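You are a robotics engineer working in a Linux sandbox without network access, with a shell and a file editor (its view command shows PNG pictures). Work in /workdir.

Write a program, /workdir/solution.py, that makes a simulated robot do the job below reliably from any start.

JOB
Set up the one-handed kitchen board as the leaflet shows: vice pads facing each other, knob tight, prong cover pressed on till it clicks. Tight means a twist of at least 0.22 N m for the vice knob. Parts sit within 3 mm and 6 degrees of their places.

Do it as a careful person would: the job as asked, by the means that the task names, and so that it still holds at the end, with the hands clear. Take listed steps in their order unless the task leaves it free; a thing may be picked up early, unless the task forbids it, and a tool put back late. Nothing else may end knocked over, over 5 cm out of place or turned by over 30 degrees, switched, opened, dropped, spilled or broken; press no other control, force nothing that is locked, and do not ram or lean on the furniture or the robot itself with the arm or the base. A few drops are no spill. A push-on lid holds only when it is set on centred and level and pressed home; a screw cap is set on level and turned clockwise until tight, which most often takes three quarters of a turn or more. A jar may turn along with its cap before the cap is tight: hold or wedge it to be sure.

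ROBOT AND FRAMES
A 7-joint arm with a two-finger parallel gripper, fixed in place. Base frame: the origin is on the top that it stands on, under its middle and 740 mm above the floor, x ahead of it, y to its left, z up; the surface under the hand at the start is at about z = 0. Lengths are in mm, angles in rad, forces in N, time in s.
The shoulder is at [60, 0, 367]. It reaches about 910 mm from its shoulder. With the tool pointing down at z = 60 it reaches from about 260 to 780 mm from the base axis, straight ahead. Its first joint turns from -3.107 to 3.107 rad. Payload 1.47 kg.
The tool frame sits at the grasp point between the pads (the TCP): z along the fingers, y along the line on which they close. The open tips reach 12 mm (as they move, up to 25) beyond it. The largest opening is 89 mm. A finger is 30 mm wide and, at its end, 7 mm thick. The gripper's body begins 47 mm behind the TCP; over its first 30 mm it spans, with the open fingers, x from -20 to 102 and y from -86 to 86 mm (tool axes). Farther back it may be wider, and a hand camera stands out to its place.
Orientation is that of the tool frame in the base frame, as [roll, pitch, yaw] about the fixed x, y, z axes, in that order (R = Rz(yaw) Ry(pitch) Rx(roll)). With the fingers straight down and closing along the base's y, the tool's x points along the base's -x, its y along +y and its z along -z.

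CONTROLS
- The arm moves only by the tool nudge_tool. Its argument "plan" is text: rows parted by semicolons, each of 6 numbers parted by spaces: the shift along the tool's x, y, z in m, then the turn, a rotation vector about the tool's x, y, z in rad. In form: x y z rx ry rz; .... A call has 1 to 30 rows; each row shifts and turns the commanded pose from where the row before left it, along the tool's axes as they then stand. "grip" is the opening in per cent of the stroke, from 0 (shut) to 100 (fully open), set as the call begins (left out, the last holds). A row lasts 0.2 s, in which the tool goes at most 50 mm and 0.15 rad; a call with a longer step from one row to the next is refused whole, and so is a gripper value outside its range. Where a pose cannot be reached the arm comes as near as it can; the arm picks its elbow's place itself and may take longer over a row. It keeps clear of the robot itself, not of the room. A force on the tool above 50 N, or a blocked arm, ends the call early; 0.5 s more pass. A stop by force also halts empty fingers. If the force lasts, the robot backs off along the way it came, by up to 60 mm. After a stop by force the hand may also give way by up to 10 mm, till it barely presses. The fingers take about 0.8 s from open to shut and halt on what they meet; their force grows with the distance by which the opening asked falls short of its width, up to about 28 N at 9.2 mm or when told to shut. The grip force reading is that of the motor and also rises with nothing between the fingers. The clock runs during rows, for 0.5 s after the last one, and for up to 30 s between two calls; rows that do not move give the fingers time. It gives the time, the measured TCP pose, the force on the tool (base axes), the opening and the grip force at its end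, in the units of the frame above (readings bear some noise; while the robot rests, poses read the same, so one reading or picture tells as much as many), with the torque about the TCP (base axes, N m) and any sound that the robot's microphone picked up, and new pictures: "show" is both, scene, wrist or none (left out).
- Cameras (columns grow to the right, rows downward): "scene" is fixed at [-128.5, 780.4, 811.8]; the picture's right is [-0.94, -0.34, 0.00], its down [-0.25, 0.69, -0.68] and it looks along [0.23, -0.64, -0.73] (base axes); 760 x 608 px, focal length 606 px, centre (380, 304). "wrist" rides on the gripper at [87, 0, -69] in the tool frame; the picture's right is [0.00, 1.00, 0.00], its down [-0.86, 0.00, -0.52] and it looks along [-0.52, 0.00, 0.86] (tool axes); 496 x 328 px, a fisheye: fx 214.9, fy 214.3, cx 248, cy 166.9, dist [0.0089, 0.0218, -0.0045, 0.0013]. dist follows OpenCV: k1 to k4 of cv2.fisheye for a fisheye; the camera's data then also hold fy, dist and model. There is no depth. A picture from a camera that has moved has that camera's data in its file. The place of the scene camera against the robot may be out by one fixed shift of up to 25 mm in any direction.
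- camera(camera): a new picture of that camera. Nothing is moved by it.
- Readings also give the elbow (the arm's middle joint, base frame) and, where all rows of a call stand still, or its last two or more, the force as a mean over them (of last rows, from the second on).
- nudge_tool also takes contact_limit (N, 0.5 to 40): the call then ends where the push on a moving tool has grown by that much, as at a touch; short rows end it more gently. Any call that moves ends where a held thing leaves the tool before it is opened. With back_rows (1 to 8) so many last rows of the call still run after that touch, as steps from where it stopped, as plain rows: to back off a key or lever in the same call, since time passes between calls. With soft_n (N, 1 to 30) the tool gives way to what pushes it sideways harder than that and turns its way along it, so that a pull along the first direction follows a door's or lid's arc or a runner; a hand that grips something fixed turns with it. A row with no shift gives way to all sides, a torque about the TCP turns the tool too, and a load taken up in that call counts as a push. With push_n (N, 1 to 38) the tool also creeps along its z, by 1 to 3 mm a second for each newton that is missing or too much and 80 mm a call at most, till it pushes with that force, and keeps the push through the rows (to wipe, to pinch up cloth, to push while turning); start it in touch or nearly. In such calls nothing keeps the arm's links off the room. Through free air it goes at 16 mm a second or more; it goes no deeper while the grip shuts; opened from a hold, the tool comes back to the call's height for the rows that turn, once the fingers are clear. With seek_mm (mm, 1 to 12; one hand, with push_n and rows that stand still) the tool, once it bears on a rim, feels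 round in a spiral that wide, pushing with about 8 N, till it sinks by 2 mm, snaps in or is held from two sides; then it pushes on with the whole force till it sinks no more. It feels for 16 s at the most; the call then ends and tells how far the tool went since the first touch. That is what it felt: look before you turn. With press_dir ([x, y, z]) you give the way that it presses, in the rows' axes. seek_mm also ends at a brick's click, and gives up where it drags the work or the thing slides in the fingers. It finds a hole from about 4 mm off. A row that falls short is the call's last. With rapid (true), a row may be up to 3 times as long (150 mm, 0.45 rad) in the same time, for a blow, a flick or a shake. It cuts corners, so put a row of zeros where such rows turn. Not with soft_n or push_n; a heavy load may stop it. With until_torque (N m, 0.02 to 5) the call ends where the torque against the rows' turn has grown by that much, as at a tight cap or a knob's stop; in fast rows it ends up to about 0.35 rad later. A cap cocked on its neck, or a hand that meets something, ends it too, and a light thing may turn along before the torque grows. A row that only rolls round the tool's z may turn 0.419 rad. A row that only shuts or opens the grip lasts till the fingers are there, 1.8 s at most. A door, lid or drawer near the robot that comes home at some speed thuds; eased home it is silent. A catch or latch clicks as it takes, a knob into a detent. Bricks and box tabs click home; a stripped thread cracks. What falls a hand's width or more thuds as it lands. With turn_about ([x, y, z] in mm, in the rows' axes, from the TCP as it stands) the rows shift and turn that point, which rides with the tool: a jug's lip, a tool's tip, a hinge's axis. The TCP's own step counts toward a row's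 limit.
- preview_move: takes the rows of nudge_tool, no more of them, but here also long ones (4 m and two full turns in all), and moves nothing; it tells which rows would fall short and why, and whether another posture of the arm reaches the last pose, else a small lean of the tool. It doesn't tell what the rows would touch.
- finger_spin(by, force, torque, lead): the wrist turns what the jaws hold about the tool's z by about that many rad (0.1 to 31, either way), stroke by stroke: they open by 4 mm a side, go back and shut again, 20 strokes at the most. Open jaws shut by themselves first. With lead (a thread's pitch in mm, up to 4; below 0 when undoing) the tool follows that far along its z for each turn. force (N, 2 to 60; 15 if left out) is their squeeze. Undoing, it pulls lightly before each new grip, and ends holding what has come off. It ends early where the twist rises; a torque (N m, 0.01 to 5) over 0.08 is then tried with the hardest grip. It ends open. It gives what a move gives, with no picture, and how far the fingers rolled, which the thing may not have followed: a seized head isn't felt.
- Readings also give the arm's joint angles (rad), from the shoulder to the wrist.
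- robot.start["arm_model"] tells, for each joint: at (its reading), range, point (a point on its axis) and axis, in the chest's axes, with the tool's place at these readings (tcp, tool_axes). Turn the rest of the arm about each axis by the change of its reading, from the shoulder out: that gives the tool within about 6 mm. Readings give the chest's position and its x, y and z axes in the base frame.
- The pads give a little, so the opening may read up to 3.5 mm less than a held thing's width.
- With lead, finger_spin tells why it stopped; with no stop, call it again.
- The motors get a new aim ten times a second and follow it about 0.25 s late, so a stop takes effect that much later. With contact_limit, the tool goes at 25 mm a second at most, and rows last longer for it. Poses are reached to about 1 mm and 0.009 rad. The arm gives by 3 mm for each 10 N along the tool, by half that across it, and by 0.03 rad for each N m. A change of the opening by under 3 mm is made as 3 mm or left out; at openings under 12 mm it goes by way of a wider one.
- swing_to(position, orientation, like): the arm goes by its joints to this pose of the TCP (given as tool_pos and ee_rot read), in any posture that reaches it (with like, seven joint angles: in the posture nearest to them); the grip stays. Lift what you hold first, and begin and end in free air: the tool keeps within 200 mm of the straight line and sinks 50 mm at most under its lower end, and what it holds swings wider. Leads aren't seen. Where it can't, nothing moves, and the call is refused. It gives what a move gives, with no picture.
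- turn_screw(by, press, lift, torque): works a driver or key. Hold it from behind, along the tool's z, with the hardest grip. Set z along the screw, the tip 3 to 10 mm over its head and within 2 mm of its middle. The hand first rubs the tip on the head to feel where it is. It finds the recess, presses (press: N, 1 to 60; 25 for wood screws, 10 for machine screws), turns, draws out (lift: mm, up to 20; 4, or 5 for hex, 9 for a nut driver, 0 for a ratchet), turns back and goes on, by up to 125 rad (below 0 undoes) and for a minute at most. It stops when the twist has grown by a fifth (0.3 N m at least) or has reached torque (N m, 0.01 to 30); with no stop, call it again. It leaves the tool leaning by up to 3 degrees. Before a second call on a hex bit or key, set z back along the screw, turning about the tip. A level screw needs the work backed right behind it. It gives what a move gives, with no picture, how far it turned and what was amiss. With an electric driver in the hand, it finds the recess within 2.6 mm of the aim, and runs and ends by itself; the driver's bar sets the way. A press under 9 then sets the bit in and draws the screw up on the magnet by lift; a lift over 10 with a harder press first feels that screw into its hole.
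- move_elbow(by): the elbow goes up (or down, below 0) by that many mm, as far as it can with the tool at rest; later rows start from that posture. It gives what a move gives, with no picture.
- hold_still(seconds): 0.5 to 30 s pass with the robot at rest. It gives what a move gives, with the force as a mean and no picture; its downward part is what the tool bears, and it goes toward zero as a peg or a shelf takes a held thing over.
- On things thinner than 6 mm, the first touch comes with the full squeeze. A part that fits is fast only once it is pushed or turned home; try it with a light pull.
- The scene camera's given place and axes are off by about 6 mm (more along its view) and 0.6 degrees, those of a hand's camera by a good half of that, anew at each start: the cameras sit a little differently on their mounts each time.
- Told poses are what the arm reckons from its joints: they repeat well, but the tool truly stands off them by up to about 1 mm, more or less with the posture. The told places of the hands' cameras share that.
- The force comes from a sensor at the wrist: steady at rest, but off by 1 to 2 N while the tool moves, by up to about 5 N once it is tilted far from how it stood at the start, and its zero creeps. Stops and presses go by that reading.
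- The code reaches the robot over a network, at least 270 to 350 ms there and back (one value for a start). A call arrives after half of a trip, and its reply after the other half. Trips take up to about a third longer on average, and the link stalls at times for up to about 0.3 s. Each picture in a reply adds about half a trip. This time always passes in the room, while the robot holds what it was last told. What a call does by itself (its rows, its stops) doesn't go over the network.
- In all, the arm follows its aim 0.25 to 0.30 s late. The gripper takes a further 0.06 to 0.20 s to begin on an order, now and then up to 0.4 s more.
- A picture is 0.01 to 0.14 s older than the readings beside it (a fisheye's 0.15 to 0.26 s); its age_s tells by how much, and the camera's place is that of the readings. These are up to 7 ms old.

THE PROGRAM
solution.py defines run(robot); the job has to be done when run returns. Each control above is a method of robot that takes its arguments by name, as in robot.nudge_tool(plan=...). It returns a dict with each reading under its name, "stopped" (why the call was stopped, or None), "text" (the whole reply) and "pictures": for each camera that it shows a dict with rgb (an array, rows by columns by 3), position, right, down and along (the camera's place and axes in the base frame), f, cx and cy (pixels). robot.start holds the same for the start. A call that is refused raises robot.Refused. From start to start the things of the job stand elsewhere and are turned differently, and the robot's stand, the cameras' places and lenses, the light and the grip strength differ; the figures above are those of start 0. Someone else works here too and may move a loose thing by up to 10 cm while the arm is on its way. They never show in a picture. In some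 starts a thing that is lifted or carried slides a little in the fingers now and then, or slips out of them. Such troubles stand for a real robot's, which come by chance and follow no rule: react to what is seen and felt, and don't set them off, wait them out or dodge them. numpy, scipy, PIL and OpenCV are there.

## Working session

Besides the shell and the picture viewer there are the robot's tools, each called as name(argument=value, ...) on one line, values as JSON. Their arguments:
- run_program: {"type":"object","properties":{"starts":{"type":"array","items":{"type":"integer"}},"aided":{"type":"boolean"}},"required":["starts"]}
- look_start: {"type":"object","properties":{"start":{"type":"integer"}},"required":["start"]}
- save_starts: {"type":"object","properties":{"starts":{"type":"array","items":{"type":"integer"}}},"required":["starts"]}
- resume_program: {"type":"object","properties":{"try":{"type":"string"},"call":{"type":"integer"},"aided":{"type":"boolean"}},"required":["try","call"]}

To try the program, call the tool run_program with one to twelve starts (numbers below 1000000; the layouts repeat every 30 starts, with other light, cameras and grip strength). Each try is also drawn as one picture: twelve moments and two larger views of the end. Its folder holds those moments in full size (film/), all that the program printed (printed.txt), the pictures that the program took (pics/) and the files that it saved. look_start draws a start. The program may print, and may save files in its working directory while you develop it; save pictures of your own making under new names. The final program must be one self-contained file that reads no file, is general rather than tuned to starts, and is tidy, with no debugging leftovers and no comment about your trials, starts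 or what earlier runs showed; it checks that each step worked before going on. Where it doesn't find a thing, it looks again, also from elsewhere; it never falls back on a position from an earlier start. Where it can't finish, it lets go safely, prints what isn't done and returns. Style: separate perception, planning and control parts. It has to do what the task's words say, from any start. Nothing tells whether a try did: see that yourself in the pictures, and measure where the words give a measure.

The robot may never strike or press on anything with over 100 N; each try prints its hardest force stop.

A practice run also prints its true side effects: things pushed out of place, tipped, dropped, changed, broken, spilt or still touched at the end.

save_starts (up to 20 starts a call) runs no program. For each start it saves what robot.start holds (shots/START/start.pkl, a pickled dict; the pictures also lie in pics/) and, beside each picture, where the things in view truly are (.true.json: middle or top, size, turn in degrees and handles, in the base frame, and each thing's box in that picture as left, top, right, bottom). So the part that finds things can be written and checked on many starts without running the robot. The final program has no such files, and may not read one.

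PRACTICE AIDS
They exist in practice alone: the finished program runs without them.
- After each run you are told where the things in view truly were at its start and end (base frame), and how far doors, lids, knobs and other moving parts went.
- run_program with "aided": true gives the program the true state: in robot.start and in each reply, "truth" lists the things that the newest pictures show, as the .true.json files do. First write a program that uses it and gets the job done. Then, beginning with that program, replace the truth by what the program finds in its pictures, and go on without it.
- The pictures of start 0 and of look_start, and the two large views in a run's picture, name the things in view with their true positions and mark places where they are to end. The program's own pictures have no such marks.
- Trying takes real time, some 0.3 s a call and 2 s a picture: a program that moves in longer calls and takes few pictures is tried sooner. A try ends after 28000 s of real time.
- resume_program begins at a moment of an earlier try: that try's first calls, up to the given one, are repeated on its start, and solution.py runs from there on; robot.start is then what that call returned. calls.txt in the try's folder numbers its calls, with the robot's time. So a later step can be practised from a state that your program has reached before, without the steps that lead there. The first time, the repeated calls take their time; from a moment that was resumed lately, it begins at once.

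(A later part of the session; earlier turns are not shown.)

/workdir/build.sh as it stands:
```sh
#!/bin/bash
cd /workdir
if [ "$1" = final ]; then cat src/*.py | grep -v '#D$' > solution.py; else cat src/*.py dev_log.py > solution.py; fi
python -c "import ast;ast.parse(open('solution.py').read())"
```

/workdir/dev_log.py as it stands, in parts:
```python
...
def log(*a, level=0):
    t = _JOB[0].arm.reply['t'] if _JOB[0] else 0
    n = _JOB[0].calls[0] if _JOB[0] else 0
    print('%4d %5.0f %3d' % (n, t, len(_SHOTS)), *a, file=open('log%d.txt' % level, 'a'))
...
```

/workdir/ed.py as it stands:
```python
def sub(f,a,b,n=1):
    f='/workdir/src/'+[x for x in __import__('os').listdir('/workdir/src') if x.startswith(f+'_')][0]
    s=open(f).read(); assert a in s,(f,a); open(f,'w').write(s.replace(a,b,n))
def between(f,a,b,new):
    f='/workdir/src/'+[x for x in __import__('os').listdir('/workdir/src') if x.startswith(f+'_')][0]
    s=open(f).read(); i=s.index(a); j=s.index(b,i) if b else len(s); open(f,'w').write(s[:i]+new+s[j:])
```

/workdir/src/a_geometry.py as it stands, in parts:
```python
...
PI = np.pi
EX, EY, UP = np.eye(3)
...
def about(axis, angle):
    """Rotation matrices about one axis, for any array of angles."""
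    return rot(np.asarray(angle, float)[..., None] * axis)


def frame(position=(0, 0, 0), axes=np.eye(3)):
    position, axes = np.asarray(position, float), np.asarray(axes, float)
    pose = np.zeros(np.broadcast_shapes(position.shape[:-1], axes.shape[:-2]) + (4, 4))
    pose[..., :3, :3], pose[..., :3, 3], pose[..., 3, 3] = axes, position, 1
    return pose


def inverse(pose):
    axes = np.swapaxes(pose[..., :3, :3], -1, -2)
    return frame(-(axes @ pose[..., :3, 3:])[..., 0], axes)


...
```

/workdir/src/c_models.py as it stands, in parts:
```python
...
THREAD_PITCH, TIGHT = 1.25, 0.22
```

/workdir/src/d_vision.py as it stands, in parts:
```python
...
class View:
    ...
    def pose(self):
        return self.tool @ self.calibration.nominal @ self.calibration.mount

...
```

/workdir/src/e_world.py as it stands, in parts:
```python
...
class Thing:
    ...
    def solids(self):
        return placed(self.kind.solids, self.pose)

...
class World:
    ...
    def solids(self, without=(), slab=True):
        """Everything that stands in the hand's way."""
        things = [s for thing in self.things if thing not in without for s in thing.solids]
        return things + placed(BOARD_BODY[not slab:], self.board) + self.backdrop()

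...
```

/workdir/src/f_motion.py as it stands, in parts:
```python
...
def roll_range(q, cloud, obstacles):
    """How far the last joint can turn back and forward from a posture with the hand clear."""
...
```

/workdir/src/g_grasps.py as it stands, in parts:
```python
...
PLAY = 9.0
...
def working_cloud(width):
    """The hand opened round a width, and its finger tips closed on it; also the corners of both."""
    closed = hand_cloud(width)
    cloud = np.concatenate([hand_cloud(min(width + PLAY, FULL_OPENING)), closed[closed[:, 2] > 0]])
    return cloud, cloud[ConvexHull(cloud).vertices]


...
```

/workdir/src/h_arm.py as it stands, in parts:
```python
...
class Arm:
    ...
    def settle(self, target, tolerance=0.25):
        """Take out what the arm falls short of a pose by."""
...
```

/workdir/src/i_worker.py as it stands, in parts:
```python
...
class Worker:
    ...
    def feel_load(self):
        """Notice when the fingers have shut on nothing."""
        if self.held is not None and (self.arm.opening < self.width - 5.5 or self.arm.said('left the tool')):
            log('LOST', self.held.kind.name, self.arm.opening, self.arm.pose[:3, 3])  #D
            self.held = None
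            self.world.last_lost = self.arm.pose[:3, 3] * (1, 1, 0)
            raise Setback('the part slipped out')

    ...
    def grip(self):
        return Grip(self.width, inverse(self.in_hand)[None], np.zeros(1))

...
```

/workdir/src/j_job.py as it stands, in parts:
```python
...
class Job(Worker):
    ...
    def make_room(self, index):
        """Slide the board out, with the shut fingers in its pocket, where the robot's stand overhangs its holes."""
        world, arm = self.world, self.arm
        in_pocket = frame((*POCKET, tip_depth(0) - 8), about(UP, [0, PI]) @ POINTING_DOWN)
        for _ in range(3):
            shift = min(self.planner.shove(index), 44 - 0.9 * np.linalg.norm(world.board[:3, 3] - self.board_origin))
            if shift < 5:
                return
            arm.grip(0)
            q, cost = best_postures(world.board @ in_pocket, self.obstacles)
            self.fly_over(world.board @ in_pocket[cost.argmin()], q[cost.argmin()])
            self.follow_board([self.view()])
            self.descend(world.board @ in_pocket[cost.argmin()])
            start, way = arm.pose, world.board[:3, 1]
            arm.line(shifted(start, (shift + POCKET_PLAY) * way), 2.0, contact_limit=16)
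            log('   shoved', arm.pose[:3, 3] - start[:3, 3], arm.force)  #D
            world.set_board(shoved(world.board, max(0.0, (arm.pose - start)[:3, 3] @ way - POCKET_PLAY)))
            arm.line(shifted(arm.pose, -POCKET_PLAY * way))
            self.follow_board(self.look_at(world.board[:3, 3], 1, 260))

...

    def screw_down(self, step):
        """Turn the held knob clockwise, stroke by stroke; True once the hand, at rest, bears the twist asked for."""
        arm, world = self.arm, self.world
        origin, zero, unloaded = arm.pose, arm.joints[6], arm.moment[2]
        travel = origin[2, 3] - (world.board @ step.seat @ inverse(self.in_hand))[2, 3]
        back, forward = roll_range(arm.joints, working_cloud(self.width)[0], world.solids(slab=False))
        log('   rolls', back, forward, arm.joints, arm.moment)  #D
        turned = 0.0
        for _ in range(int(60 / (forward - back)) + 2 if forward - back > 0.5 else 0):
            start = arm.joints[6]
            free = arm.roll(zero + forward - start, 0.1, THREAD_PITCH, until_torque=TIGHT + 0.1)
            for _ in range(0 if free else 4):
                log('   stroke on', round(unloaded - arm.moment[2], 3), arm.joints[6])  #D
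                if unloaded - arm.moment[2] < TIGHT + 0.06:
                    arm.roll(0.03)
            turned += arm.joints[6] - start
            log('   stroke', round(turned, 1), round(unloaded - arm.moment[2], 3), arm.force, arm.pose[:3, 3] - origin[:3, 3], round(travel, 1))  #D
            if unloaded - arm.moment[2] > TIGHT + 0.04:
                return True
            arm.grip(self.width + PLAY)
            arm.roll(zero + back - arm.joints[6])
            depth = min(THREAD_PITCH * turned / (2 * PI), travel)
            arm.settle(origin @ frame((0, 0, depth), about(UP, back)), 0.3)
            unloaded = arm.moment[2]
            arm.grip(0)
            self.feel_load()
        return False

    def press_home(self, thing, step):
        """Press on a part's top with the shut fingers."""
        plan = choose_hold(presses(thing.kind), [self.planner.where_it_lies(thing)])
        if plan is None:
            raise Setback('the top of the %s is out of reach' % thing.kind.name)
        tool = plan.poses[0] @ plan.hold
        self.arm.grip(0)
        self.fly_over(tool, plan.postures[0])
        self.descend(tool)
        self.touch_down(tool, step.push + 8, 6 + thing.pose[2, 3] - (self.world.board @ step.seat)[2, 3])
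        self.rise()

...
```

run_program(starts=[1,4,6,10,11,12,13,16], aided=true)

```text
start 1: the program ran to its end; ended at 1431 s after 727 calls; force stops 0; side effects: none; picture: runs/023_start1/film.png
truly, at the start (base frame, mm): long bread guard middle [2.0, 488.0, 17.0], turned -79.0 degrees; short bread guard middle [257.0, 543.0, 17.0], turned -52.0 degrees; prong holder middle [351.0, 471.0, 23.0], turned 172.0 degrees; fixed vice jaw middle [477.0, 369.0, 10.0], turned 132.0 degrees; sliding vice jaw middle [310.0, -172.0, 17.0], turned 71.0 degrees; jar peg middle [458.0, -199.0, 27.0], turned 94.0 degrees; jar peg middle [169.0, -318.0, 27.0], turned 44.0 degrees; jar peg middle [397.0, -269.0, 27.0], turned -155.0 degrees; prong cover middle [17.0, 371.0, 19.0], turned -110.0 degrees; vice knob middle [253.0, -368.0, 14.0], turned 30.0 degrees; leaflet middle [484.0, 77.0, 133.0], turned -87.0 degrees; one-handed kitchen board middle [240.0, 90.0, 26.0], turned -90.0 degrees
truly, at the end (base frame, mm): long bread guard middle [165.0, 180.0, 32.0], turned -94.0 degrees; short bread guard middle [218.0, 247.0, 32.0], turned -4.0 degrees; fixed vice jaw middle [301.0, -64.0, 39.0], turned 176.0 degrees; sliding vice jaw middle [309.0, 41.0, 45.0], turned -94.0 degrees; jar peg middle [241.0, 43.0, 41.0], turned 165.0 degrees; jar peg middle [197.0, -23.0, 41.0], turned 116.0 degrees; jar peg middle [163.0, 49.0, 41.0], turned -116.0 degrees; prong cover middle [314.0, 179.0, 48.0], turned -98.0 degrees; vice knob middle [311.0, 65.0, 53.0], turned 160.0 degrees; one-handed kitchen board middle [252.0, 89.0, 26.0], turned -94.0 degrees; leaflet middle [484.0, 77.0, 133.0], turned -87.0 degrees; parts block middle [165.0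, -195.0, 10.0], turned -90.0 degrees; parts block middle [215.0, 390.0, 10.0], turned -90.0 degrees
The board is set up.

start 4: the program ran to its end; ended at 1348 s after 689 calls; force stops 0; side effects: none; picture: runs/023_start4/film.png
truly, at the start (base frame, mm): long bread guard middle [222.0, 409.0, 17.0], turned 102.0 degrees; short bread guard middle [383.0, 197.0, 17.0], turned 72.0 degrees; prong holder middle [410.0, 283.0, 23.0], turned 34.0 degrees; fixed vice jaw middle [432.0, -75.0, 10.0], turned -91.0 degrees; sliding vice jaw middle [483.0, -439.0, 17.0], turned 133.0 degrees; jar peg middle [231.0, -335.0, 27.0], turned -54.0 degrees; jar peg middle [111.0, -380.0, 11.0], turned 7.0 degrees; jar peg middle [354.0, -585.0, 27.0], turned -179.0 degrees; prong cover middle [24.0, 334.0, 19.0], turned 51.0 degrees; vice knob middle [179.0, -467.0, 14.0], turned 118.0 degrees; parts block middle [265.0, 190.0, 10.0], turned -90.0 degrees; leaflet middle [573.0, -112.0, 133.0], turned -90.0 degrees
truly, at the end (base frame, mm): long bread guard middle [206.0, -20.0, 32.0], turned 88.0 degrees; short bread guard middle [258.0, 48.0, 32.0], turned -2.0 degrees; fixed vice jaw middle [350.0, -260.0, 39.0], turned 178.0 degrees; sliding vice jaw middle [354.0, -155.0, 45.0], turned -92.0 degrees; jar peg middle [286.0, -155.0, 41.0], turned 80.0 degrees; jar peg middle [244.0, -223.0, 41.0], turned 118.0 degrees; jar peg middle [207.0, -152.0, 41.0], turned 148.0 degrees; prong cover middle [355.0, -16.0, 48.0], turned 140.0 degrees; vice knob middle [355.0, -131.0, 53.0], turned -152.0 degrees; one-handed kitchen board middle [296.0, -109.0, 26.0], turned -92.0 degrees; parts block middle [100.0, -270.0, 10.0], turned -86.0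 degrees; leaflet middle [573.0, -112.0, 133.0], turned -90.0 degrees; parts block middle [265.0, 190.0, 10.0], turned -90.0 degrees
The board is set up.

start 6: the program ran to its end; ended at 1307 s after 666 calls; force stops 0; side effects: none; picture: runs/023_start6/film.png
truly, at the start (base frame, mm): long bread guard middle [616.0, -425.0, 17.0], turned -56.0 degrees; short bread guard middle [689.0, -79.0, 17.0], turned -99.0 degrees; prong holder middle [734.0, -368.0, 23.0], turned 173.0 degrees; fixed vice jaw middle [826.0, -210.0, 10.0], turned 65.0 degrees; sliding vice jaw middle [4.0, -373.0, 17.0], turned -48.0 degrees; jar peg middle [-9.0, -272.0, 27.0], turned -105.0 degrees; jar peg middle [61.0, -279.0, 27.0], turned 7.0 degrees; jar peg middle [-94.0, -298.0, 27.0], turned -62.0 degrees; prong cover middle [444.0, -92.0, 19.0], turned -122.0 degrees; vice knob middle [-130.0, -239.0, 14.0], turned -57.0 degrees; parts block middle [590.0, -265.0, 10.0], turned 180.0 degrees
truly, at the end (base frame, mm): long bread guard middle [374.0, -197.0, 32.0], turned 0.0 degrees; short bread guard middle [443.0, -246.0, 32.0], turned -90.0 degrees; fixed vice jaw middle [139.0, -349.0, 39.0], turned 90.0 degrees; sliding vice jaw middle [244.0, -350.0, 45.0], turned 180.0 degrees; jar peg middle [172.0, -242.0, 41.0], turned -106.0 degrees; jar peg middle [241.0, -283.0, 41.0], turned 112.0 degrees; jar peg middle [241.0, -203.0, 41.0], turned -2.0 degrees; prong cover middle [383.0, -345.0, 48.0], turned -17.0 degrees; vice knob middle [267.0, -350.0, 53.0], turned 162.0 degrees; one-handed kitchen board middle [288.0, -290.0, 26.0], turned 180.0 degrees; leaflet middle [299.0, -537.0, 133.0], turned 176.0 degrees; parts block middle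 [5.0, -215.0, 10.0], turned 180.0 degrees; parts block middle [590.0, -265.0, 10.0], turned 180.0 degrees
The board is set up.

start 10: the program ran to its end; ended at 1296 s after 685 calls; force stops 0; side effects: none; picture: runs/023_start10/film.png
truly, at the start (base frame, mm): long bread guard middle [375.0, 287.0, 17.0], turned 102.0 degrees; short bread guard middle [46.0, 247.0, 20.0], turned 9.0 degrees; prong holder middle [161.0, 451.0, 23.0], turned 77.0 degrees; fixed vice jaw middle [69.0, 430.0, 10.0], turned -164.0 degrees; sliding vice jaw middle [328.0, -204.0, 17.0], turned -90.0 degrees; jar peg middle [423.0, -171.0, 27.0], turned 9.0 degrees; jar peg middle [300.0, -329.0, 27.0], turned -133.0 degrees; jar peg middle [430.0, -246.0, 27.0], turned -52.0 degrees; prong cover middle [326.0, 505.0, 19.0], turned 121.0 degrees; leaflet middle [569.0, 40.0, 133.0], turned -90.0 degrees; parts block middle [146.0, 303.0, 10.0], turned -83.0 degrees
truly, at the end (base frame, mm): long bread guard middle [201.0, 127.0, 32.0], turned 89.0 degrees; short bread guard middle [251.0, 196.0, 32.0], turned -1.0 degrees; fixed vice jaw middle [350.0, -110.0, 39.0], turned 179.0 degrees; sliding vice jaw middle [352.0, -5.0, 45.0], turned -91.0 degrees; jar peg middle [244.0, -75.0, 41.0], turned 23.0 degrees; jar peg middle [205.0, -5.0, 41.0], turned -75.0 degrees; jar peg middle [284.0, -7.0, 41.0], turned -23.0 degrees; prong cover middle [350.0, 134.0, 48.0], turned 180.0 degrees; vice knob middle [352.0, 19.0, 53.0], turned 134.0 degrees; one-handed kitchen board middle [293.0, 40.0, 26.0], turned -91.0 degrees; parts block middle [215.0, -245.0, 10.0], turned -90.0 degrees; leaflet middle [569.0, 40.0, 133.0], turned -90.0 degrees
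The board is set up.

start 11: the program ran to its end; ended at 1504 s after 734 calls; force stops 0; side effects: none; picture: runs/023_start11/film.png
truly, at the start (base frame, mm): long bread guard middle [58.0, 284.0, 17.0], turned -89.0 degrees; short bread guard middle [330.0, 336.0, 17.0], turned -85.0 degrees; prong holder middle [478.0, 391.0, 23.0], turned -148.0 degrees; fixed vice jaw middle [65.0, 466.0, 10.0], turned -133.0 degrees; sliding vice jaw middle [337.0, -315.0, 17.0], turned -45.0 degrees; jar peg middle [225.0, -264.0, 27.0], turned -126.0 degrees; jar peg middle [15.0, -250.0, 27.0], turned -9.0 degrees; jar peg middle [225.0, -210.0, 27.0], turned 21.0 degrees; prong cover middle [386.0, 332.0, 19.0], turned 171.0 degrees; vice knob middle [389.0, -150.0, 14.0], turned 83.0 degrees; leaflet middle [519.0, 40.0, 133.0], turned -90.0 degrees; one-handed kitchen board middle [240.0, 40.0, 26.0], turned -90.0 degrees; parts block middle [215.0, 340.0, 10.0], turned -90.0 degrees
truly, at the end (base frame, mm): long bread guard middle [187.0, 138.0, 32.0], turned -99.0 degrees; short bread guard middle [245.0, 200.0, 32.0], turned 171.0 degrees; fixed vice jaw middle [303.0, -116.0, 39.0], turned 171.0 degrees; sliding vice jaw middle [319.0, -11.0, 45.0], turned -99.0 degrees; jar peg middle [202.0, -68.0, 41.0], turned -74.0 degrees; jar peg middle [173.0, 6.0, 41.0], turned 117.0 degrees; jar peg middle [252.0, -6.0, 41.0], turned 72.0 degrees; prong cover middle [335.0, 125.0, 48.0], turned -124.0 degrees; vice knob middle [323.0, 11.0, 53.0], turned 77.0 degrees; one-handed kitchen board middle [267.0, 40.0, 26.0], turned -99.0 degrees; leaflet middle [519.0, 40.0, 133.0], turned -90.0 degrees; parts block middle [165.0, -245.0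, 10.0], turned -90.0 degrees
The board is set up.

start 12: the program ran to its end; ended at 1197 s after 590 calls; force stops 0; side effects: none; picture: runs/023_start12/film.png
truly, at the start (base frame, mm): long bread guard middle [537.0, 310.0, 17.0], turned 147.0 degrees; short bread guard middle [579.0, 24.0, 17.0], turned 148.0 degrees; prong holder middle [301.0, 215.0, 23.0], turned 21.0 degrees; fixed vice jaw middle [694.0, 242.0, 10.0], turned -94.0 degrees; sliding vice jaw middle [170.0, -346.0, 17.0], turned 165.0 degrees; jar peg middle [50.0, -176.0, 27.0], turned 52.0 degrees; jar peg middle [184.0, -226.0, 27.0], turned -148.0 degrees; jar peg middle [248.0, -453.0, 27.0], turned -16.0 degrees; prong cover middle [610.0, 351.0, 19.0], turned -169.0 degrees; one-handed kitchen board middle [339.0, -71.0, 26.0], turned -135.0 degrees; leaflet middle [606.0, -170.0, 133.0], turned -135.0 degrees; parts block middle [534.0, 159.0, 10.0], turned -135.0 degrees
truly, at the end (base frame, mm): long bread guard middle [333.0, 56.0, 32.0], turned 45.0 degrees; short bread guard middle [418.0, 70.0, 32.0], turned 135.0 degrees; fixed vice jaw middle [276.0, -218.0, 39.0], turned 135.0 degrees; sliding vice jaw middle [350.0, -144.0, 45.0], turned -135.0 degrees; jar peg middle [224.0, -119.0, 41.0], turned 96.0 degrees; jar peg middle [301.0, -99.0, 41.0], turned -103.0 degrees; jar peg middle [245.0, -42.0, 41.0], turned 44.0 degrees; prong cover middle [445.0, -42.0, 48.0], turned 146.0 degrees; vice knob middle [367.0, -127.0, 53.0], turned -92.0 degrees; one-handed kitchen board middle [339.0, -71.0, 26.0], turned -135.0 degrees; leaflet middle [606.0, -170.0, 133.0], turned -135.0 degrees; parts block middle [85.0, -219.0, 10.0], turned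 -135.0 degrees; parts block middle [534.0, 159.0, 10.0], turned -135.0 degrees
The board is set up.

start 13: the program ran to its end; ended at 1201 s after 623 calls; force stops 0; side effects: none; picture: runs/023_start13/film.png
truly, at the start (base frame, mm): long bread guard middle [216.0, 598.0, 17.0], turned 119.0 degrees; short bread guard middle [387.0, 384.0, 6.0], turned 116.0 degrees; prong holder middle [72.0, 267.0, 23.0], turned -63.0 degrees; fixed vice jaw middle [443.0, 486.0, 10.0], turned 56.0 degrees; sliding vice jaw middle [396.0, -218.0, 17.0], turned 83.0 degrees; jar peg middle [314.0, -111.0, 27.0], turned 29.0 degrees; jar peg middle [421.0, -130.0, 27.0], turned 97.0 degrees; prong cover middle [62.0, 485.0, 19.0], turned 24.0 degrees; vice knob middle [286.0, -213.0, 14.0], turned 2.0 degrees; parts block middle [287.0, 364.0, 10.0], turned -86.0 degrees; one-handed kitchen board middle [290.0, 90.0, 26.0], turned -90.0 degrees; leaflet middle [565.0, 61.0, 133.0], turned -90.0 degrees
truly, at the end (base frame, mm): long bread guard middle [196.0, 174.0, 32.0], turned -90.0 degrees; short bread guard middle [245.0, 245.0, 32.0], turned 0.0 degrees; fixed vice jaw middle [349.0, -60.0, 39.0], turned 180.0 degrees; sliding vice jaw middle [349.0, 46.0, 45.0], turned -90.0 degrees; jar peg middle [243.0, -26.0, 41.0], turned 104.0 degrees; jar peg middle [203.0, 42.0, 41.0], turned -85.0 degrees; jar peg middle [282.0, 42.0, 41.0], turned 126.0 degrees; prong cover middle [346.0, 184.0, 48.0], turned 81.0 degrees; vice knob middle [350.0, 69.0, 53.0], turned 38.0 degrees; one-handed kitchen board middle [290.0, 89.0, 26.0], turned -90.0 degrees; leaflet middle [565.0, 61.0, 133.0], turned -90.0 degrees; parts block middle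 [215.0, -195.0, 10.0], turned -90.0 degrees; parts block middle [287.0, 364.0, 10.0], turned -86.0 degrees
The board is set up.

start 16: the program ran to its end; ended at 1353 s after 655 calls; force stops 0; side effects: none; picture: runs/023_start16/film.png
truly, at the start (base frame, mm): long bread guard middle [109.0, 344.0, 20.0], turned 12.0 degrees; short bread guard middle [453.0, 422.0, 17.0], turned -57.0 degrees; prong holder middle [231.0, 530.0, 23.0], turned 50.0 degrees; fixed vice jaw middle [43.0, 467.0, 10.0], turned -163.0 degrees; sliding vice jaw middle [403.0, -262.0, 17.0], turned 143.0 degrees; jar peg middle [63.0, -273.0, 27.0], turned 169.0 degrees; jar peg middle [166.0, -457.0, 27.0], turned 161.0 degrees; jar peg middle [230.0, -361.0, 27.0], turned 0.0 degrees; prong cover middle [31.0, 241.0, 19.0], turned -63.0 degrees; vice knob middle [246.0, -190.0, 14.0], turned 81.0 degrees; leaflet middle [480.0, 121.0, 133.0], turned -87.0 degrees; one-handed kitchen board middle [240.0, 40.0, 26.0], turned -90.0 degrees
truly, at the end (base frame, mm): long bread guard middle [172.0, 134.0, 32.0], turned 84.0 degrees; short bread guard middle [228.0, 199.0, 32.0], turned 174.0 degrees; fixed vice jaw middle [301.0, -113.0, 39.0], turned 174.0 degrees; sliding vice jaw middle [312.0, -9.0, 45.0], turned -96.0 degrees; jar peg middle [245.0, -6.0, 41.0], turned -106.0 degrees; jar peg middle [166.0, 3.0, 41.0], turned -115.0 degrees; jar peg middle [199.0, -70.0, 41.0], turned 55.0 degrees; prong cover middle [321.0, 129.0, 48.0], turned -83.0 degrees; vice knob middle [315.0, 15.0, 53.0], turned -61.0 degrees; one-handed kitchen board middle [257.0, 40.0, 26.0], turned -96.0 degrees; parts block middle [165.0, -245.0, 10.0], turned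 -90.0 degrees; leaflet middle [482.0, 121.0, 133.0], turned -88.0 degrees
The board is set up.
```

```bash
cd /workdir; ls runs/023_start1; cat > sm.sh <<'E'
#!/bin/bash
for d in /workdir/runs/$1_start*; do echo "=== $(basename $d)"; grep 'SETBACK\|shoved\|LOST\|refused\|BARRED\|seek\|search\|forget\|skipped\|END\|free_hand\|preview\|plan False\|stroke on' $d/log0.txt | cut -c1-${2:-150}; done
E
chmod +x sm.sh; ./sm.sh 023
```

```text
calls.txt
film
film.png
log0.txt
log1.txt
pics
printed.txt
solution.py
views.pkl
=== 023_start1
  59   138  20    shoved [10.7 -0.2 -1.3] [ 0.1  0.  -0.3]
  74   169  22    shoved [11.  -0.8 -0.4] [ 0.  -0.1 -0.1]
  89   198  24    shoved [ 9.3  0.1 -0.6] [ 0.  -0.1  0. ]
 146   314  34    shoved [10.  -0.2  0. ] [0.4 0.1 0. ]
 161   346  36    shoved [ 9.  -1.1 -0.1] [0.2 0.  0. ]
 187   402  41 LOST long bread guard 0.0 [ -6.8 537.5  95.4]
 187   402  41 SETBACK the part slipped out
 189   407  41 search [ -7. 538.   0.] ['long bread guard']
 526  1140  92    stroke on 0.39 -1.283
 526  1140  92    stroke on 0.39 -1.283
 526  1140  92    stroke on 0.39 -1.283
 526  1140  92    stroke on 0.39 -1.283
 676  1431 122 END cpu 139 [251.91   89.087  28.43 ]
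=== 023_start10
  56   132  20    shoved [11.9 -0.5 -1.5] [-0.6 -0.4  0.1]
 114   239  29    seek 1.2386029878566802  the tool's z of: [4.363, -2.967] the tool went since the first touch: [-0.4, 1.7, -12.7] chest position: [0
 181   374  43 SETBACK the fingers did not close on the part
 475  1001  84    stroke on 0.22 -1.419
 476  1002  84    stroke on -0.33 -1.407
 477  1003  84    stroke on -0.41 -1.382
 478  1004  84    stroke on -0.46 -1.356
 487  1016  84    stroke on 0.07 -2.251
 488  1017  84    stroke on -0.38 -2.253
 489  1018  84    stroke on -0.21 -2.229
 490  1019  84    stroke on -0.4 -2.211
 499  1029  84    stroke on 0.3 -2.232
 499  1029  84    stroke on 0.3 -2.232
 499  1029  84    stroke on 0.3 -2.232
 499  1029  84    stroke on 0.3 -2.232
 640  1296 114 END cpu 122 [292.481  40.355  27.36 ]
=== 023_start11
  60   146  20    shoved [12.8 -1.2 -1.1] [ 0.  -0.6  0. ]
  74   180  22    shoved [ 9.1 -0.6  0.3] [-0.1 -0.6  0.2]
  89   218  24    shoved [18.8 -1.3  0.5] [ 0.  -0.9  0.1]
 140   336  34    shoved [12.7 -1.8 -1. ] [-0.4 -1.2  0.1]
 155   366  36    shoved [ 8.8 -1.  -0.1] [ 0.6 -1.2 -0.4]
 170   398  38    shoved [15.7 -2.1  0.1] [-0.3 -1.3 -0.3]
 370   812  77 SETBACK the fingers did not close on the part
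 538  1211  94    stroke on 0.23 -1.503
 539  1212  94    stroke on -0.37 -1.496
 540  1213  94    stroke on -0.39 -1.468
 541  1214  94    stroke on -0.38 -1.44
 547  1223  94    stroke on 0.48 -2.566
 547  1223  94    stroke on 0.48 -2.566
 547  1223  94    stroke on 0.48 -2.566
 547  1223  94    stroke on 0.48 -2.566
 683  1504 127 END cpu 166 [265.485  40.449  28.17 ]
=== 023_start12
 414   922  78    stroke on 0.41 0.216
 414   922  78    stroke on 0.41 0.216
 414   922  78    stroke on 0.41 0.216
 414   922  78    stroke on 0.41 0.216
 549  1197 108 END cpu 117 [338.712 -70.453  28.36 ]
=== 023_start13
  58   137  22 plan False c6.6 w80 [399 390  25] tilt45 [ 321 -395   30] tilt45
 443   935  78    stroke on 0.36 0.012
 443   935  78    stroke on 0.36 0.012
 443   935  78    stroke on 0.36 0.012
 443   935  78    stroke on 0.36 0.012
 578  1201 110 END cpu 115 [289.757  89.342  28.288]
=== 023_start16
  59   137  20    shoved [7.9 0.3 0.4] [-0.6  0.1  0.3]
  71   169  22    shoved [11.2 -0.6  0.5] [ 0.  -0.5  0.3]
  82   202  24    shoved [9.5 0.2 0.4] [ 0.1 -0.6  0.6]
 140   322  34    shoved [22.3 -1.7  0.3] [ 0.  -0.4  0.5]
 479  1079  81    stroke on 0.36 -1.168
 479  1079  81    stroke on 0.36 -1.168
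 479  1079  81    stroke on 0.36 -1.168
 479  1079  81    stroke on 0.36 -1.168
 611  1352 111 END cpu 166 [256.935  40.19   28.404]
=== 023_start4
  58   138  20    shoved [ 8.4  0.  -0.3] [-0.5  0.   0.2]
  72   170  22    shoved [14.9 -0.3  0.4] [-0.4  0.   0. ]
 254   548  58 plan False c1.9 w76 [434 -76  22] tilt0 [501 247  22] tilt0
 476  1033  82    stroke on 0.26 -0.726
 477  1034  82    stroke on -0.34 -0.717
 478  1035  82    stroke on -0.32 -0.693
 479  1036  82    stroke on -0.45 -0.668
 488  1048  82    stroke on 0.2 -2.255
 489  1049  82    stroke on -0.5 -2.25
 490  1050  82    stroke on -0.64 -2.222
 491  1051  82    stroke on -0.55 -2.197
 500  1062  82    stroke on 0.42 -2.244
 500  1062  82    stroke on 0.42 -2.244
 500  1062  82    stroke on 0.42 -2.244
 500  1062  82    stroke on 0.42 -2.244
 643  1348 112 END cpu 110 [ 295.853 -108.559   27.874]
=== 023_start6
 234   487  54 plan False c2.5 w76 [ 821 -208   26] tilt30 [-168 -441   25] tilt30
 312   656  64    seek -0.2630209315153351 [-1.714, 0.487, -0.042, 2.431, 1.196, 0.883, 0.291] elbow: [32.1, -181.1, 602.0] joints allow a turn about 
 478  1028  80    stroke on 0.17 -0.175
 479  1029  80    stroke on -0.44 -0.164
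 480  1030  80    stroke on -0.42 -0.138
 481  1031  80    stroke on -0.25 -0.113
 490  1043  80    stroke on 0.38 -1.841
 490  1043  80    stroke on 0.38 -1.841
 490  1043  80    stroke on 0.38 -1.841
 490  1043  80    stroke on 0.38 -1.841
 621  1307 110 END cpu 110 [ 287.888 -290.13    28.389]
```

View /workdir/runs/023_start16/film.png

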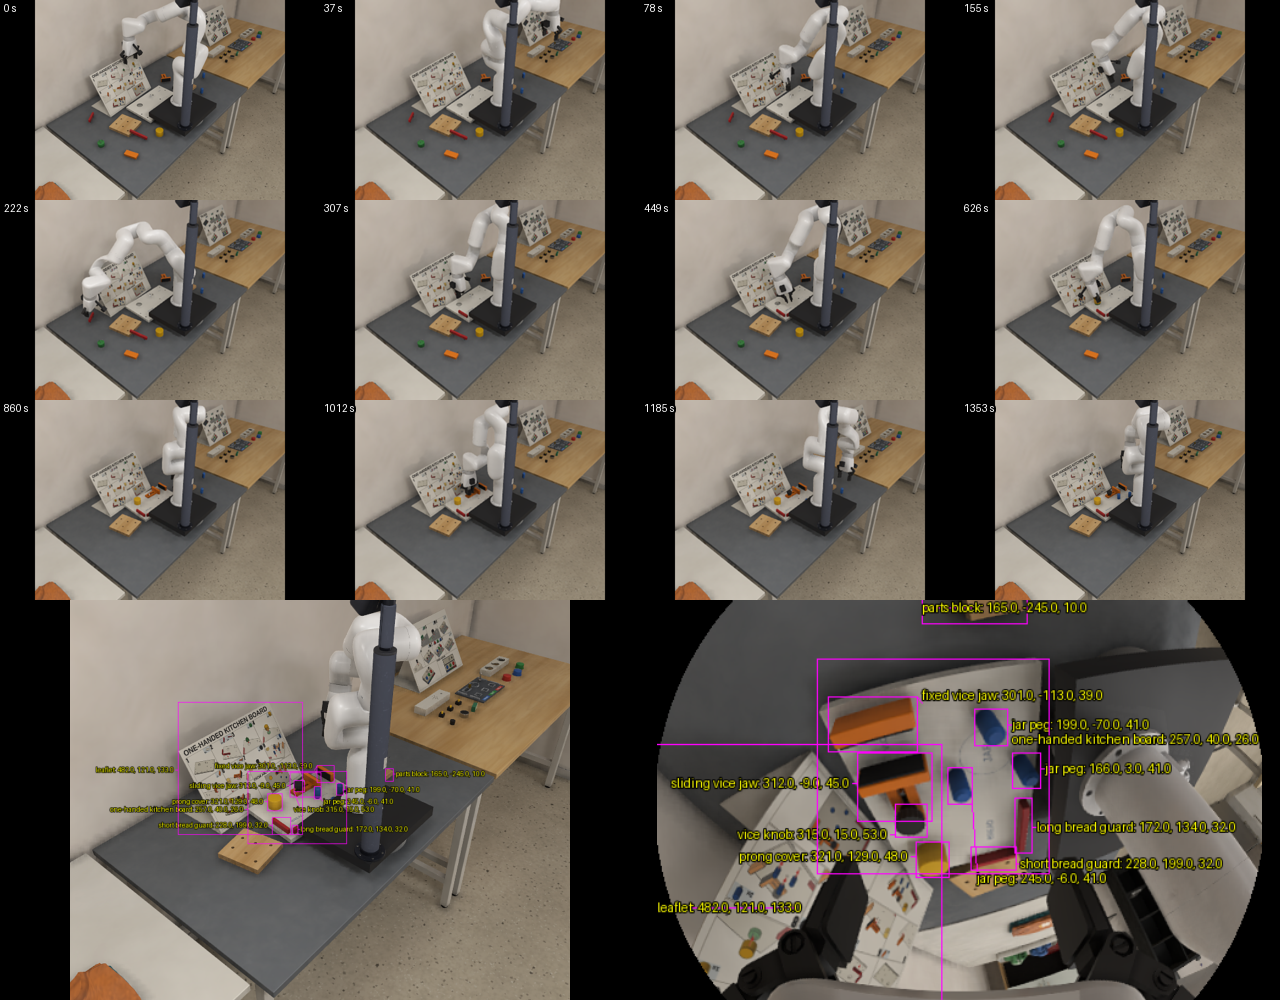

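```bash
cd /workdir && grep -B3 -A3 'shoved' runs/023_start11/log0.txt | cut -c1-200 | head -70; awk '$2>975 && $2<1005' runs/023_start10/calls.txt;  grep 'stroke\|rolls' runs/023_start10/log0.txt
```

```text
  49    92  19 shove 46 4.2 (np.float64(10.75234983682106), 46)
  54   132  20 board 0.93 160 1.0 [ 0.67  -0.336 -0.133 -0.     0.     0.   ]
  60   146  20    cut: stopped in row 11: the force on the tool changed by as much as was ask [307.  134.2  42.2] [ 0.  -0.6  0. ]
  60   146  20    shoved [12.8 -1.2 -1.1] [ 0.  -0.6  0. ]
  64   152  21 board 1.0 204 1.0 [-1.118  0.298  0.289  0.     0.    -0.01 ]
  64   152  21 shove 0 0.0 (100.0, 0)
  64   152  21 shove 14 2.0 (100.0, 0)
--
  64   152  21 shove 46 4.2 (np.float64(6.7191720004309285), 46)
  68   167  22 board 0.99 232 1.0 [ 0.966  0.273  0.001 -0.     0.    -0.   ]
  74   180  22    cut: stopped in row 9: the force on the tool changed by as much as was aske [310.8 133.3  43.6] [-0.1 -0.6  0.2]
  74   180  22    shoved [ 9.1 -0.6  0.3] [-0.1 -0.6  0.2]
  79   188  23 board 1.0 148 1.0 [-0.977  0.29   0.117  0.     0.    -0.003]
  79   188  23 shove 0 0.0 (100.0, 0)
  79   188  23 shove 14 2.0 (100.0, 0)
--
  79   188  23 shove 46 4.2 (np.float64(6.184394335767829), 46)
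  83   204  24 board 0.93 160 1.0 [ 0.804 -0.474 -0.13  -0.     0.     0.001]
  89   218  24    cut: stopped in row 14: the force on the tool changed by as much as was ask [322.9 131.9  42.9] [ 0.  -0.9  0.1]
  89   218  24    shoved [18.8 -1.3  0.5] [ 0.  -0.9  0.1]
  93   224  25 board 1.0 211 1.0 [-1.741  1.015  0.268  0.     0.    -0.013]
 101   241  28 admit short bread guard [329.1 335.2  21.4] [-0.  0.  1.] q0.92 a0.88 p5253
 102   252  28 plan True c1.5 w12 [328 342  47] tilt15 [228 198  61] tilt15
--
 130   308  33 shove 40 3.8 (np.float64(5.3446702382671205), 34)
 134   323  34 board 1.0 184 1.0 [ 0.052 -0.362 -0.035 -0.     0.    -0.001]
 140   336  34    cut: stopped in row 12: the force on the tool changed by as much as was ask [329.6 128.7  42.9] [-0.4 -1.2  0.1]
 140   336  34    shoved [12.7 -1.8 -1. ] [-0.4 -1.2  0.1]
 145   344  35 board 1.0 147 1.0 [-1.485  0.135  0.022 -0.     0.    -0.008]
 145   344  35 shove 0 0.0 (np.float64(8.428313868258693), 0)
 145   344  35 shove 14 2.0 (np.float64(8.005542215243787), 14)
--
 145   344  35 shove 34 3.4 (np.float64(4.9430583113467845), 28)
 149   354  36 board 1.0 184 1.0 [ 0.937 -0.251 -0.045 -0.     0.    -0.001]
 155   366  36    cut: stopped in row 8: the force on the tool changed by as much as was aske [332.5 127.9  43.9] [ 0.6 -1.2 -0.4]
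 155   366  36    shoved [ 8.8 -1.  -0.1] [ 0.6 -1.2 -0.4]
 160   374  37 board 1.0 149 1.0 [-1.017  0.124  0.023  0.     0.    -0.001]
 160   374  37 shove 0 0.0 (np.float64(8.208990370940732), 0)
 160   374  37 shove 14 2.0 (np.float64(7.183718235906381), 14)
--
 160   374  37 shove 28 3.0 (np.float64(4.76568708762623), 22)
 164   384  38 board 1.0 184 1.0 [ 0.661  0.157  0.143 -0.     0.    -0.001]
 170   398  38    cut: stopped in row 14: the force on the tool changed by as much as was ask [340.7 125.9  43.4] [-0.3 -1.3 -0.3]
 170   398  38    shoved [15.7 -2.1  0.1] [-0.3 -1.3 -0.3]
 175   406  39 board 1.0 153 1.0 [-1.058  0.754 -0.075  0.     0.    -0.011]
 185   424  42 admit long bread guard [ 58.  283.3  22.3] [0. 0. 1.] q0.76 a0.89 p7043
 186   432  42 plan True c6.5 w12 [ 57 338  53] tilt30 [194 192  75] tilt30
498 975.9 s nudge_tool
499 982.7 s nudge_tool
500 987.3 s nudge_tool
501 988.8 s nudge_tool
502 992.1 s nudge_tool
503 993.4 s nudge_tool
504 994.4 s nudge_tool
505 995.5 s nudge_tool
506 996.6 s nudge_tool
507 998.0 s nudge_tool
508 1001.1 s nudge_tool
509 1002.2 s nudge_tool
510 1003.2 s nudge_tool
511 1004.3 s nudge_tool
 404   819  84    rolls -2.6 2.5 [ 0.026  0.096  0.035  2.859 -0.009  0.195  0.086] [0.13 0.   0.02]
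 405   825  84    stroke 2.4 -0.01 [ 1.2 -0.9 -4.2] [-1.1 -0.4 -0.4] 7.6
 413   847  84    stroke 7.0 -0.03 [-2.   1.1  0.2] [-0.1  0.4 -1.7] 7.6
 422   869  84    stroke 11.7 -0.01 [-2.8  2.   1. ] [-0.1  0.5 -2.2] 7.6
 431   892  84    stroke 16.3 -0.03 [-3.6  3.4  0.3] [ 0.   0.6 -3. ] 7.6
 440   915  84    stroke 20.9 -0.04 [-2.9  2.6  0.3] [ 0.   0.6 -4.2] 7.6
 449   939  84    stroke 25.4 -0.03 [ 2.1 -0.5 -3.1] [-0.4  0.1 -4.4] 7.6
 458   964  84    stroke 29.9 0.01 [-1.1  0.2  0.4] [-0.5 -0.1 -5.8] 7.6
 467   987  84    stroke 34.3 -0.01 [-1.7 -2.9  0.1] [-0.6 -0.1 -7. ] 7.6
 475  1001  84    stroke on 0.22 -1.419
 476  1002  84    stroke on -0.33 -1.407
 477  1003  84    stroke on -0.41 -1.382
 478  1004  84    stroke on -0.46 -1.356
 479  1005  84    stroke 35.3 -0.43 [ 0.5 -1.6  0.2] [-1.  -0.9 -6.9] 7.6
 487  1016  84    stroke on 0.07 -2.251
 488  1017  84    stroke on -0.38 -2.253
 489  1018  84    stroke on -0.21 -2.229
 490  1019  84    stroke on -0.4 -2.211
 491  1020  84    stroke 35.4 -0.32 [-0.7 -3.   0.4] [-0.4 -0.7 -8.1] 7.6
 499  1029  84    stroke on 0.3 -2.232
 499  1029  84    stroke on 0.3 -2.232
 499  1029  84    stroke on 0.3 -2.232
 499  1029  84    stroke on 0.3 -2.232
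 499  1029  84    stroke 35.4 0.3 [-1.  -2.9  0.1] [ 0.1 -1.  -7.3] 7.6
```

```bash
cd /workdir && cat > solution.py <<'E'
import numpy as np
def run(robot):
    def tell(tag, r):
        k=[t for t in r.get('truth') or [] if 'knob' in t['name']]
        print(tag, round(r['t'],1), r['joint angles'][6], r['moment'][2], r['ft_force'], r['tool_pos'][2], r['stopped'] and r['stopped'][:30], [(t['yaw'], t['centre'][2]) for t in k], 'heard' in r['text'] and r['text'][r['text'].index('heard'):][:30])
    def roll(a,n=1,**o):
        return robot.nudge_tool(plan=';'.join(['0 0 %f 0 0 %f'%(a*1.25/6283,a)]*n), **o)
    tell('start', roll(0,show='wrist'))
    tell('go', roll(0.1,7,show='wrist'))
    for k in range(9):
        tell('step', roll(0.04,show='wrist' if k%2 else 'none'))
    tell('wait', robot.hold_still(seconds=2))
    tell('open', robot.nudge_tool(plan='0 0 0 0 0 0', grip=50, show='wrist'))
    print([t for t in roll(0,show='wrist')['truth'] if 'knob' in t['name']])
    tell('shut', robot.nudge_tool(plan='0 0 0 0 0 0', grip=0, show='wrist'))
    for k in range(3):
        tell('step', roll(0.02))
    for k in range(10):
        tell('back', roll(-0.03,show='wrist' if k%3==0 else 'none'))
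    tell('torque', roll(0.06,20,until_torque=0.2,show='wrist'))
    for k in range(5):
        tell('step', roll(0.03,show='wrist'))
E
```

```text
(no output)
```

resume_program(try="023_start10", call=507, aided=true)

```text
start 10: the program ran to its end; ended at 1041 s after 34 calls; force stops 0; side effects: ob knob is still touched; picture: runs/024_start10/film.png
truly, at the start (base frame, mm): long bread guard middle [375.0, 287.0, 17.0], turned 102.0 degrees; short bread guard middle [46.0, 247.0, 20.0], turned 9.0 degrees; prong holder middle [161.0, 451.0, 23.0], turned 77.0 degrees; fixed vice jaw middle [69.0, 430.0, 10.0], turned -164.0 degrees; sliding vice jaw middle [328.0, -204.0, 17.0], turned -90.0 degrees; jar peg middle [423.0, -171.0, 27.0], turned 9.0 degrees; jar peg middle [300.0, -329.0, 27.0], turned -133.0 degrees; jar peg middle [430.0, -246.0, 27.0], turned -52.0 degrees; prong cover middle [326.0, 505.0, 19.0], turned 121.0 degrees; leaflet middle [569.0, 40.0, 133.0], turned -90.0 degrees; parts block middle [146.0, 303.0, 10.0], turned -83.0 degrees
truly, at the end (base frame, mm): long bread guard middle [201.0, 127.0, 32.0], turned 89.0 degrees; short bread guard middle [251.0, 196.0, 32.0], turned -1.0 degrees; fixed vice jaw middle [350.0, -110.0, 39.0], turned 179.0 degrees; sliding vice jaw middle [352.0, -5.0, 45.0], turned -91.0 degrees; jar peg middle [423.0, -171.0, 27.0], turned 9.0 degrees; prong cover middle [350.0, 134.0, 48.0], turned 180.0 degrees; vice knob middle [352.0, 19.0, 53.0], turned 134.0 degrees; one-handed kitchen board middle [293.0, 40.0, 26.0], turned -91.0 degrees; leaflet middle [569.0, 40.0, 133.0], turned -90.0 degrees; parts block middle [215.0, -245.0, 10.0], turned -90.0 degrees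; parts block middle [146.0, 303.0, 10.0], turned -83.0 degrees
5.1, 2.1] 77.4 None [(151.0, 53.0)] False
step 1002.8 -1.639 0.12 [-2.0, -4.8, 1.4] 77.4 None [(149.0, 53.0)] False
step 1003.8 -1.599 0.15 [-1.8, -5.4, 0.2] 77.4 None [(146.0, 53.0)] False
step 1005.0 -1.562 0.08 [-3.0, -5.7, 1.6] 77.4 None [(144.0, 53.0)] False
step 1006.1 -1.518 0.22 [-1.6, -4.7, 2.5] 77.4 None [(142.0, 53.0)] False
step 1007.3 -1.477 0.19 [-2.9, -5.4, 0.2] 77.4 None [(140.0, 53.0)] False
step 1008.3 -1.436 0.2 [-4.2, -5.9, 5.2] 77.4 None [(138.0, 53.0)] False
step 1009.5 -1.41 0.31 [-0.5, -5.0, 0.0] 77.3 None [(136.0, 53.0)] False
step 1010.5 -1.37 0.34 [-3.4, -5.4, 1.2] 77.3 None [(134.0, 53.0)] False
step 1011.8 -1.332 0.41 [-1.0, -5.4, 0.2] 77.2 None [(132.0, 53.0)] False
wait 1014.5 -1.319 0.08 [-1.9, -4.4, 4.0] 77.1 None [(132.0, 53.0)] False
open 1016.2 -1.323 0.01 [0.7, -1.4, 0.3] 77.2 None [(132.0, 53.0)] False
[{'name': 'vice knob', 'centre': [352.0, 19.0, 53.0], 'size': [36.0, 36.0, 27.0], 'yaw': 132.0, 'tilt': 0, 'foot_top_z': [40.0, 67.0]}]
shut 1019.5 -1.321 -0.03 [-0.8, -1.0, 0.2] 77.2 None [(132.0, 53.0)] False
step 1020.8 -1.311 0.36 [-2.2, -4.4, 3.9] 77.1 None [(131.0, 53.0)] False
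step 1021.8 -1.309 0.43 [-2.3, -4.8, 2.8] 77.1 None [(131.0, 53.0)] False
step 1022.8 -1.288 0.45 [-2.6, -4.7, 3.4] 77.1 None [(130.0, 53.0)] False
back 1023.9 -1.286 -0.28 [-2.8, -3.7, 0.7] 77.0 None [(130.0, 53.0)] False
back 1025.1 -1.323 -0.31 [-0.4, -3.1, 0.2] 77.0 None [(131.0, 53.0)] False
back 1026.1 -1.344 -0.25 [-2.6, -4.0, 0.0] 77.0 None [(133.0, 53.0)] False
back 1027.2 -1.381 -0.33 [-3.5, -4.1, 0.4] 77.0 None [(134.0, 53.0)] False
back 1028.4 -1.403 -0.23 [-0.3, -3.4, 0.0] 77.0 None [(136.0, 53.0)] False
back 1029.4 -1.435 -0.18 [-0.9, -4.2, 0.3] 77.0 None [(138.0, 53.0)] False
back 1030.4 -1.461 -0.18 [-4.0, -4.0, 3.5] 76.7 None [(139.0, 53.0)] False
back 1031.6 -1.496 -0.12 [0.0, -3.2, 0.2] 76.7 None [(141.0, 53.0)] False
back 1032.7 -1.515 -0.17 [-4.5, -4.6, 1.3] 76.7 None [(143.0, 53.0)] False
back 1033.7 -1.548 -0.1 [-2.8, -4.5, 0.4] 76.7 None [(145.0, 53.0)] False
torque 1035.2 -1.489 -0.08 [0.4, -1.5, 0.2] 76.7 stopped in row 3: the torque g [(141.0, 53.0)] False
step 1036.4 -1.471 0.24 [0.4, -2.4, 0.2] 76.7 None [(140.0, 53.0)] False
step 1037.6 -1.445 0.3 [2.8, -1.3, 0.1] 76.7 None [(138.0, 53.0)] False
step 1038.8 -1.419 0.3 [-3.2, -2.4, 5.7] 76.6 None [(137.0, 53.0)] False
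step 1040.0 -1.395 0.31 [0.3, -1.8, 0.1] 76.6 None [(135.0, 53.0)] False
step 1041.2 -1.368 0.34 [-1.4, -2.2, 1.6] 76.5 None [(134.0, 53.0)] False
```

```bash
cd /workdir && grep -h gripped runs/02[23]_*/log0.txt | awk '{print $6}' | sort -n | uniq -c | head -30; cat > e4.py <<'E'
from ed import *
between('j','    def screw_down','    def press_home','''    def tighten(self, unloaded, end):
        """Turn on in small steps, at most to an angle of the last joint; gives the largest twist borne at rest."""
        twist = self.arm.moment[2] - unloaded
        for _ in range(12):
            if twist > TIGHT + 0.12 or self.arm.joints[6] > end:
                break
            self.arm.roll(0.03)
            twist = max(twist, self.arm.moment[2] - unloaded)
            log('   stroke on', round(self.arm.moment[2] - unloaded, 3), self.arm.joints[6])  #D
        return twist

    def screw_down(self, step):
        """Turn the held knob clockwise, stroke by stroke; True once it has borne more than the twist asked for."""
        arm, world = self.arm, self.world
        origin, zero, unloaded = arm.pose, arm.joints[6], arm.moment[2]
        travel = origin[2, 3] - (world.board @ step.seat @ inverse(self.in_hand))[2, 3]
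        back, forward = roll_range(arm.joints, working_cloud(self.width)[0], world.solids(slab=False))
        log('   rolls', back, forward, arm.joints, arm.moment)  #D
        turned = 0.0
        for _ in range(int(60 / (forward - back)) + 2 if forward - back > 0.5 else 0):
            start = arm.joints[6]
            stopped = not arm.roll(zero + forward - start, 0.1, THREAD_PITCH, until_torque=TIGHT + 0.03)
            twist = self.tighten(unloaded, zero + forward) if stopped else 0.0
            turned += arm.joints[6] - start
            log('   stroke', round(turned, 1), round(twist, 3), arm.force, arm.pose[:3, 3] - origin[:3, 3], round(travel, 1))  #D
            if twist > TIGHT + (0.12 if arm.joints[6] > zero + forward else 0.05):
                return True
            arm.grip(self.width + PLAY)
            arm.roll(zero + back - arm.joints[6])
            depth = min(THREAD_PITCH * turned / (2 * PI), travel)
            arm.settle(origin @ frame((0, 0, depth), about(UP, back)), 0.3)
            unloaded = arm.moment[2]
            arm.grip(0)
            self.feel_load()
        return False

''')
sub('j','2.0, contact_limit=16)','2.0, contact_limit=28)')
E
python e4.py; ./build.sh; grep -h -B4 -A3 'did not close' runs/02[23]_*/log0.txt | cut -c1-170
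```

```text
      1 20.3
      1 22.7
      1 24.1
      2 24.5
      3 24.8
      1 24.9
      2 25.0
      2 25.2
      2 26.3
      1 26.5
      1 26.6
      2 26.8
      1 26.9
      4 27.0
      4 27.1
      1 27.2
      6 27.3
      3 27.4
      6 27.5
     16 27.6
     14 27.7
     18 27.8
     18 27.9
     20 28.0
      9 28.1
      7 28.2
      3 28.3
      3 28.4
      1 28.5
      1 28.7
 289   785  77 admit fixed vice jaw [481.  372.4   8. ] [-0. -1.  0.] q0.95 a0.85 p7411
 290   792  77 plan False c1.4 w34 [482 373  30] tilt0 [433 436  30] tilt0
 292   796  78    pre-grasp q1.00 a0.93 [ 0.486 -0.205 -0.013  0.     0.    -0.001]
 296   810  78    gripped 0.0 22.7 [-0.206 -0.039  0.252 -0.001  0.001  0.001] [0.37 0.19 0.4 ]
 296   810  78 SETBACK the fingers did not close on the part
 312   841  81 admit fixed vice jaw [449.5 421.1   7.9] [-0. -1. -0.] q0.50 a0.41 p7552
 320   859  84 admit fixed vice jaw [439.2 429.    8. ] [ 0. -1.  0.] q0.97 a0.66 p10445
 321   864  84 plan True c4.2 w76 [447 436  27] tilt30 [301 -75  54] tilt60
--
 170   350  42 admit prong holder [160.4 451.5  13.5] [ 0. -0.  1.] q0.77 a0.86 p6330
 171   356  42 plan True c2.7 w40 [160 452  40] tilt0 [349 135  55] tilt0
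 175   363  43    pre-grasp q0.86 a0.94 [-0.024 -0.044 -0.076 -0.    -0.     0.   ]
 181   374  43    gripped 0.0 20.3 [-0.032 -0.196 -0.472 -0.001 -0.001 -0.003] [-0.14 -0.65 -0.22]
 181   374  43 SETBACK the fingers did not close on the part
 192   396  46 admit prong holder [229.2 489.9  13.4] [ 0. -0.  1.] q0.85 a0.90 p5020
 202   415  49 admit prong holder [229.3 489.7  13.3] [ 0. -0.  1.] q0.78 a0.86 p6350
 203   419  49 plan True c2.7 w40 [229 490  39] tilt0 [349 135  55] tilt0
--
 359   779  76 admit sliding vice jaw [ 349.8 -328.1   11.5] [-0.  0.  1.] q0.87 a0.81 p17827
 360   789  76 plan True c2.0 w76 [ 365 -344   25] tilt15 [314 -52  54] tilt15
 364   798  77    pre-grasp q0.80 a0.46 [-0.664  0.648  0.092 -0.    -0.    -0.001]
 370   812  77    gripped 34.1 24.9 [ 0.366 -2.019  3.484 -0.005 -0.003  0.002] [ 0.56 -1.5   4.54]
 370   812  77 SETBACK the fingers did not close on the part
 383   838  80 admit sliding vice jaw [ 396.9 -377.1   12.3] [-0. -0.  1.] q0.86 a0.82 p15929
 394   865  83 admit sliding vice jaw [ 397.1 -377.1   12.3] [-0. -0.  1.] q0.86 a0.82 p17864
 395   873  83 plan True c2.0 w76 [ 413 -393   25] tilt15 [314 -52  54] tilt15
```

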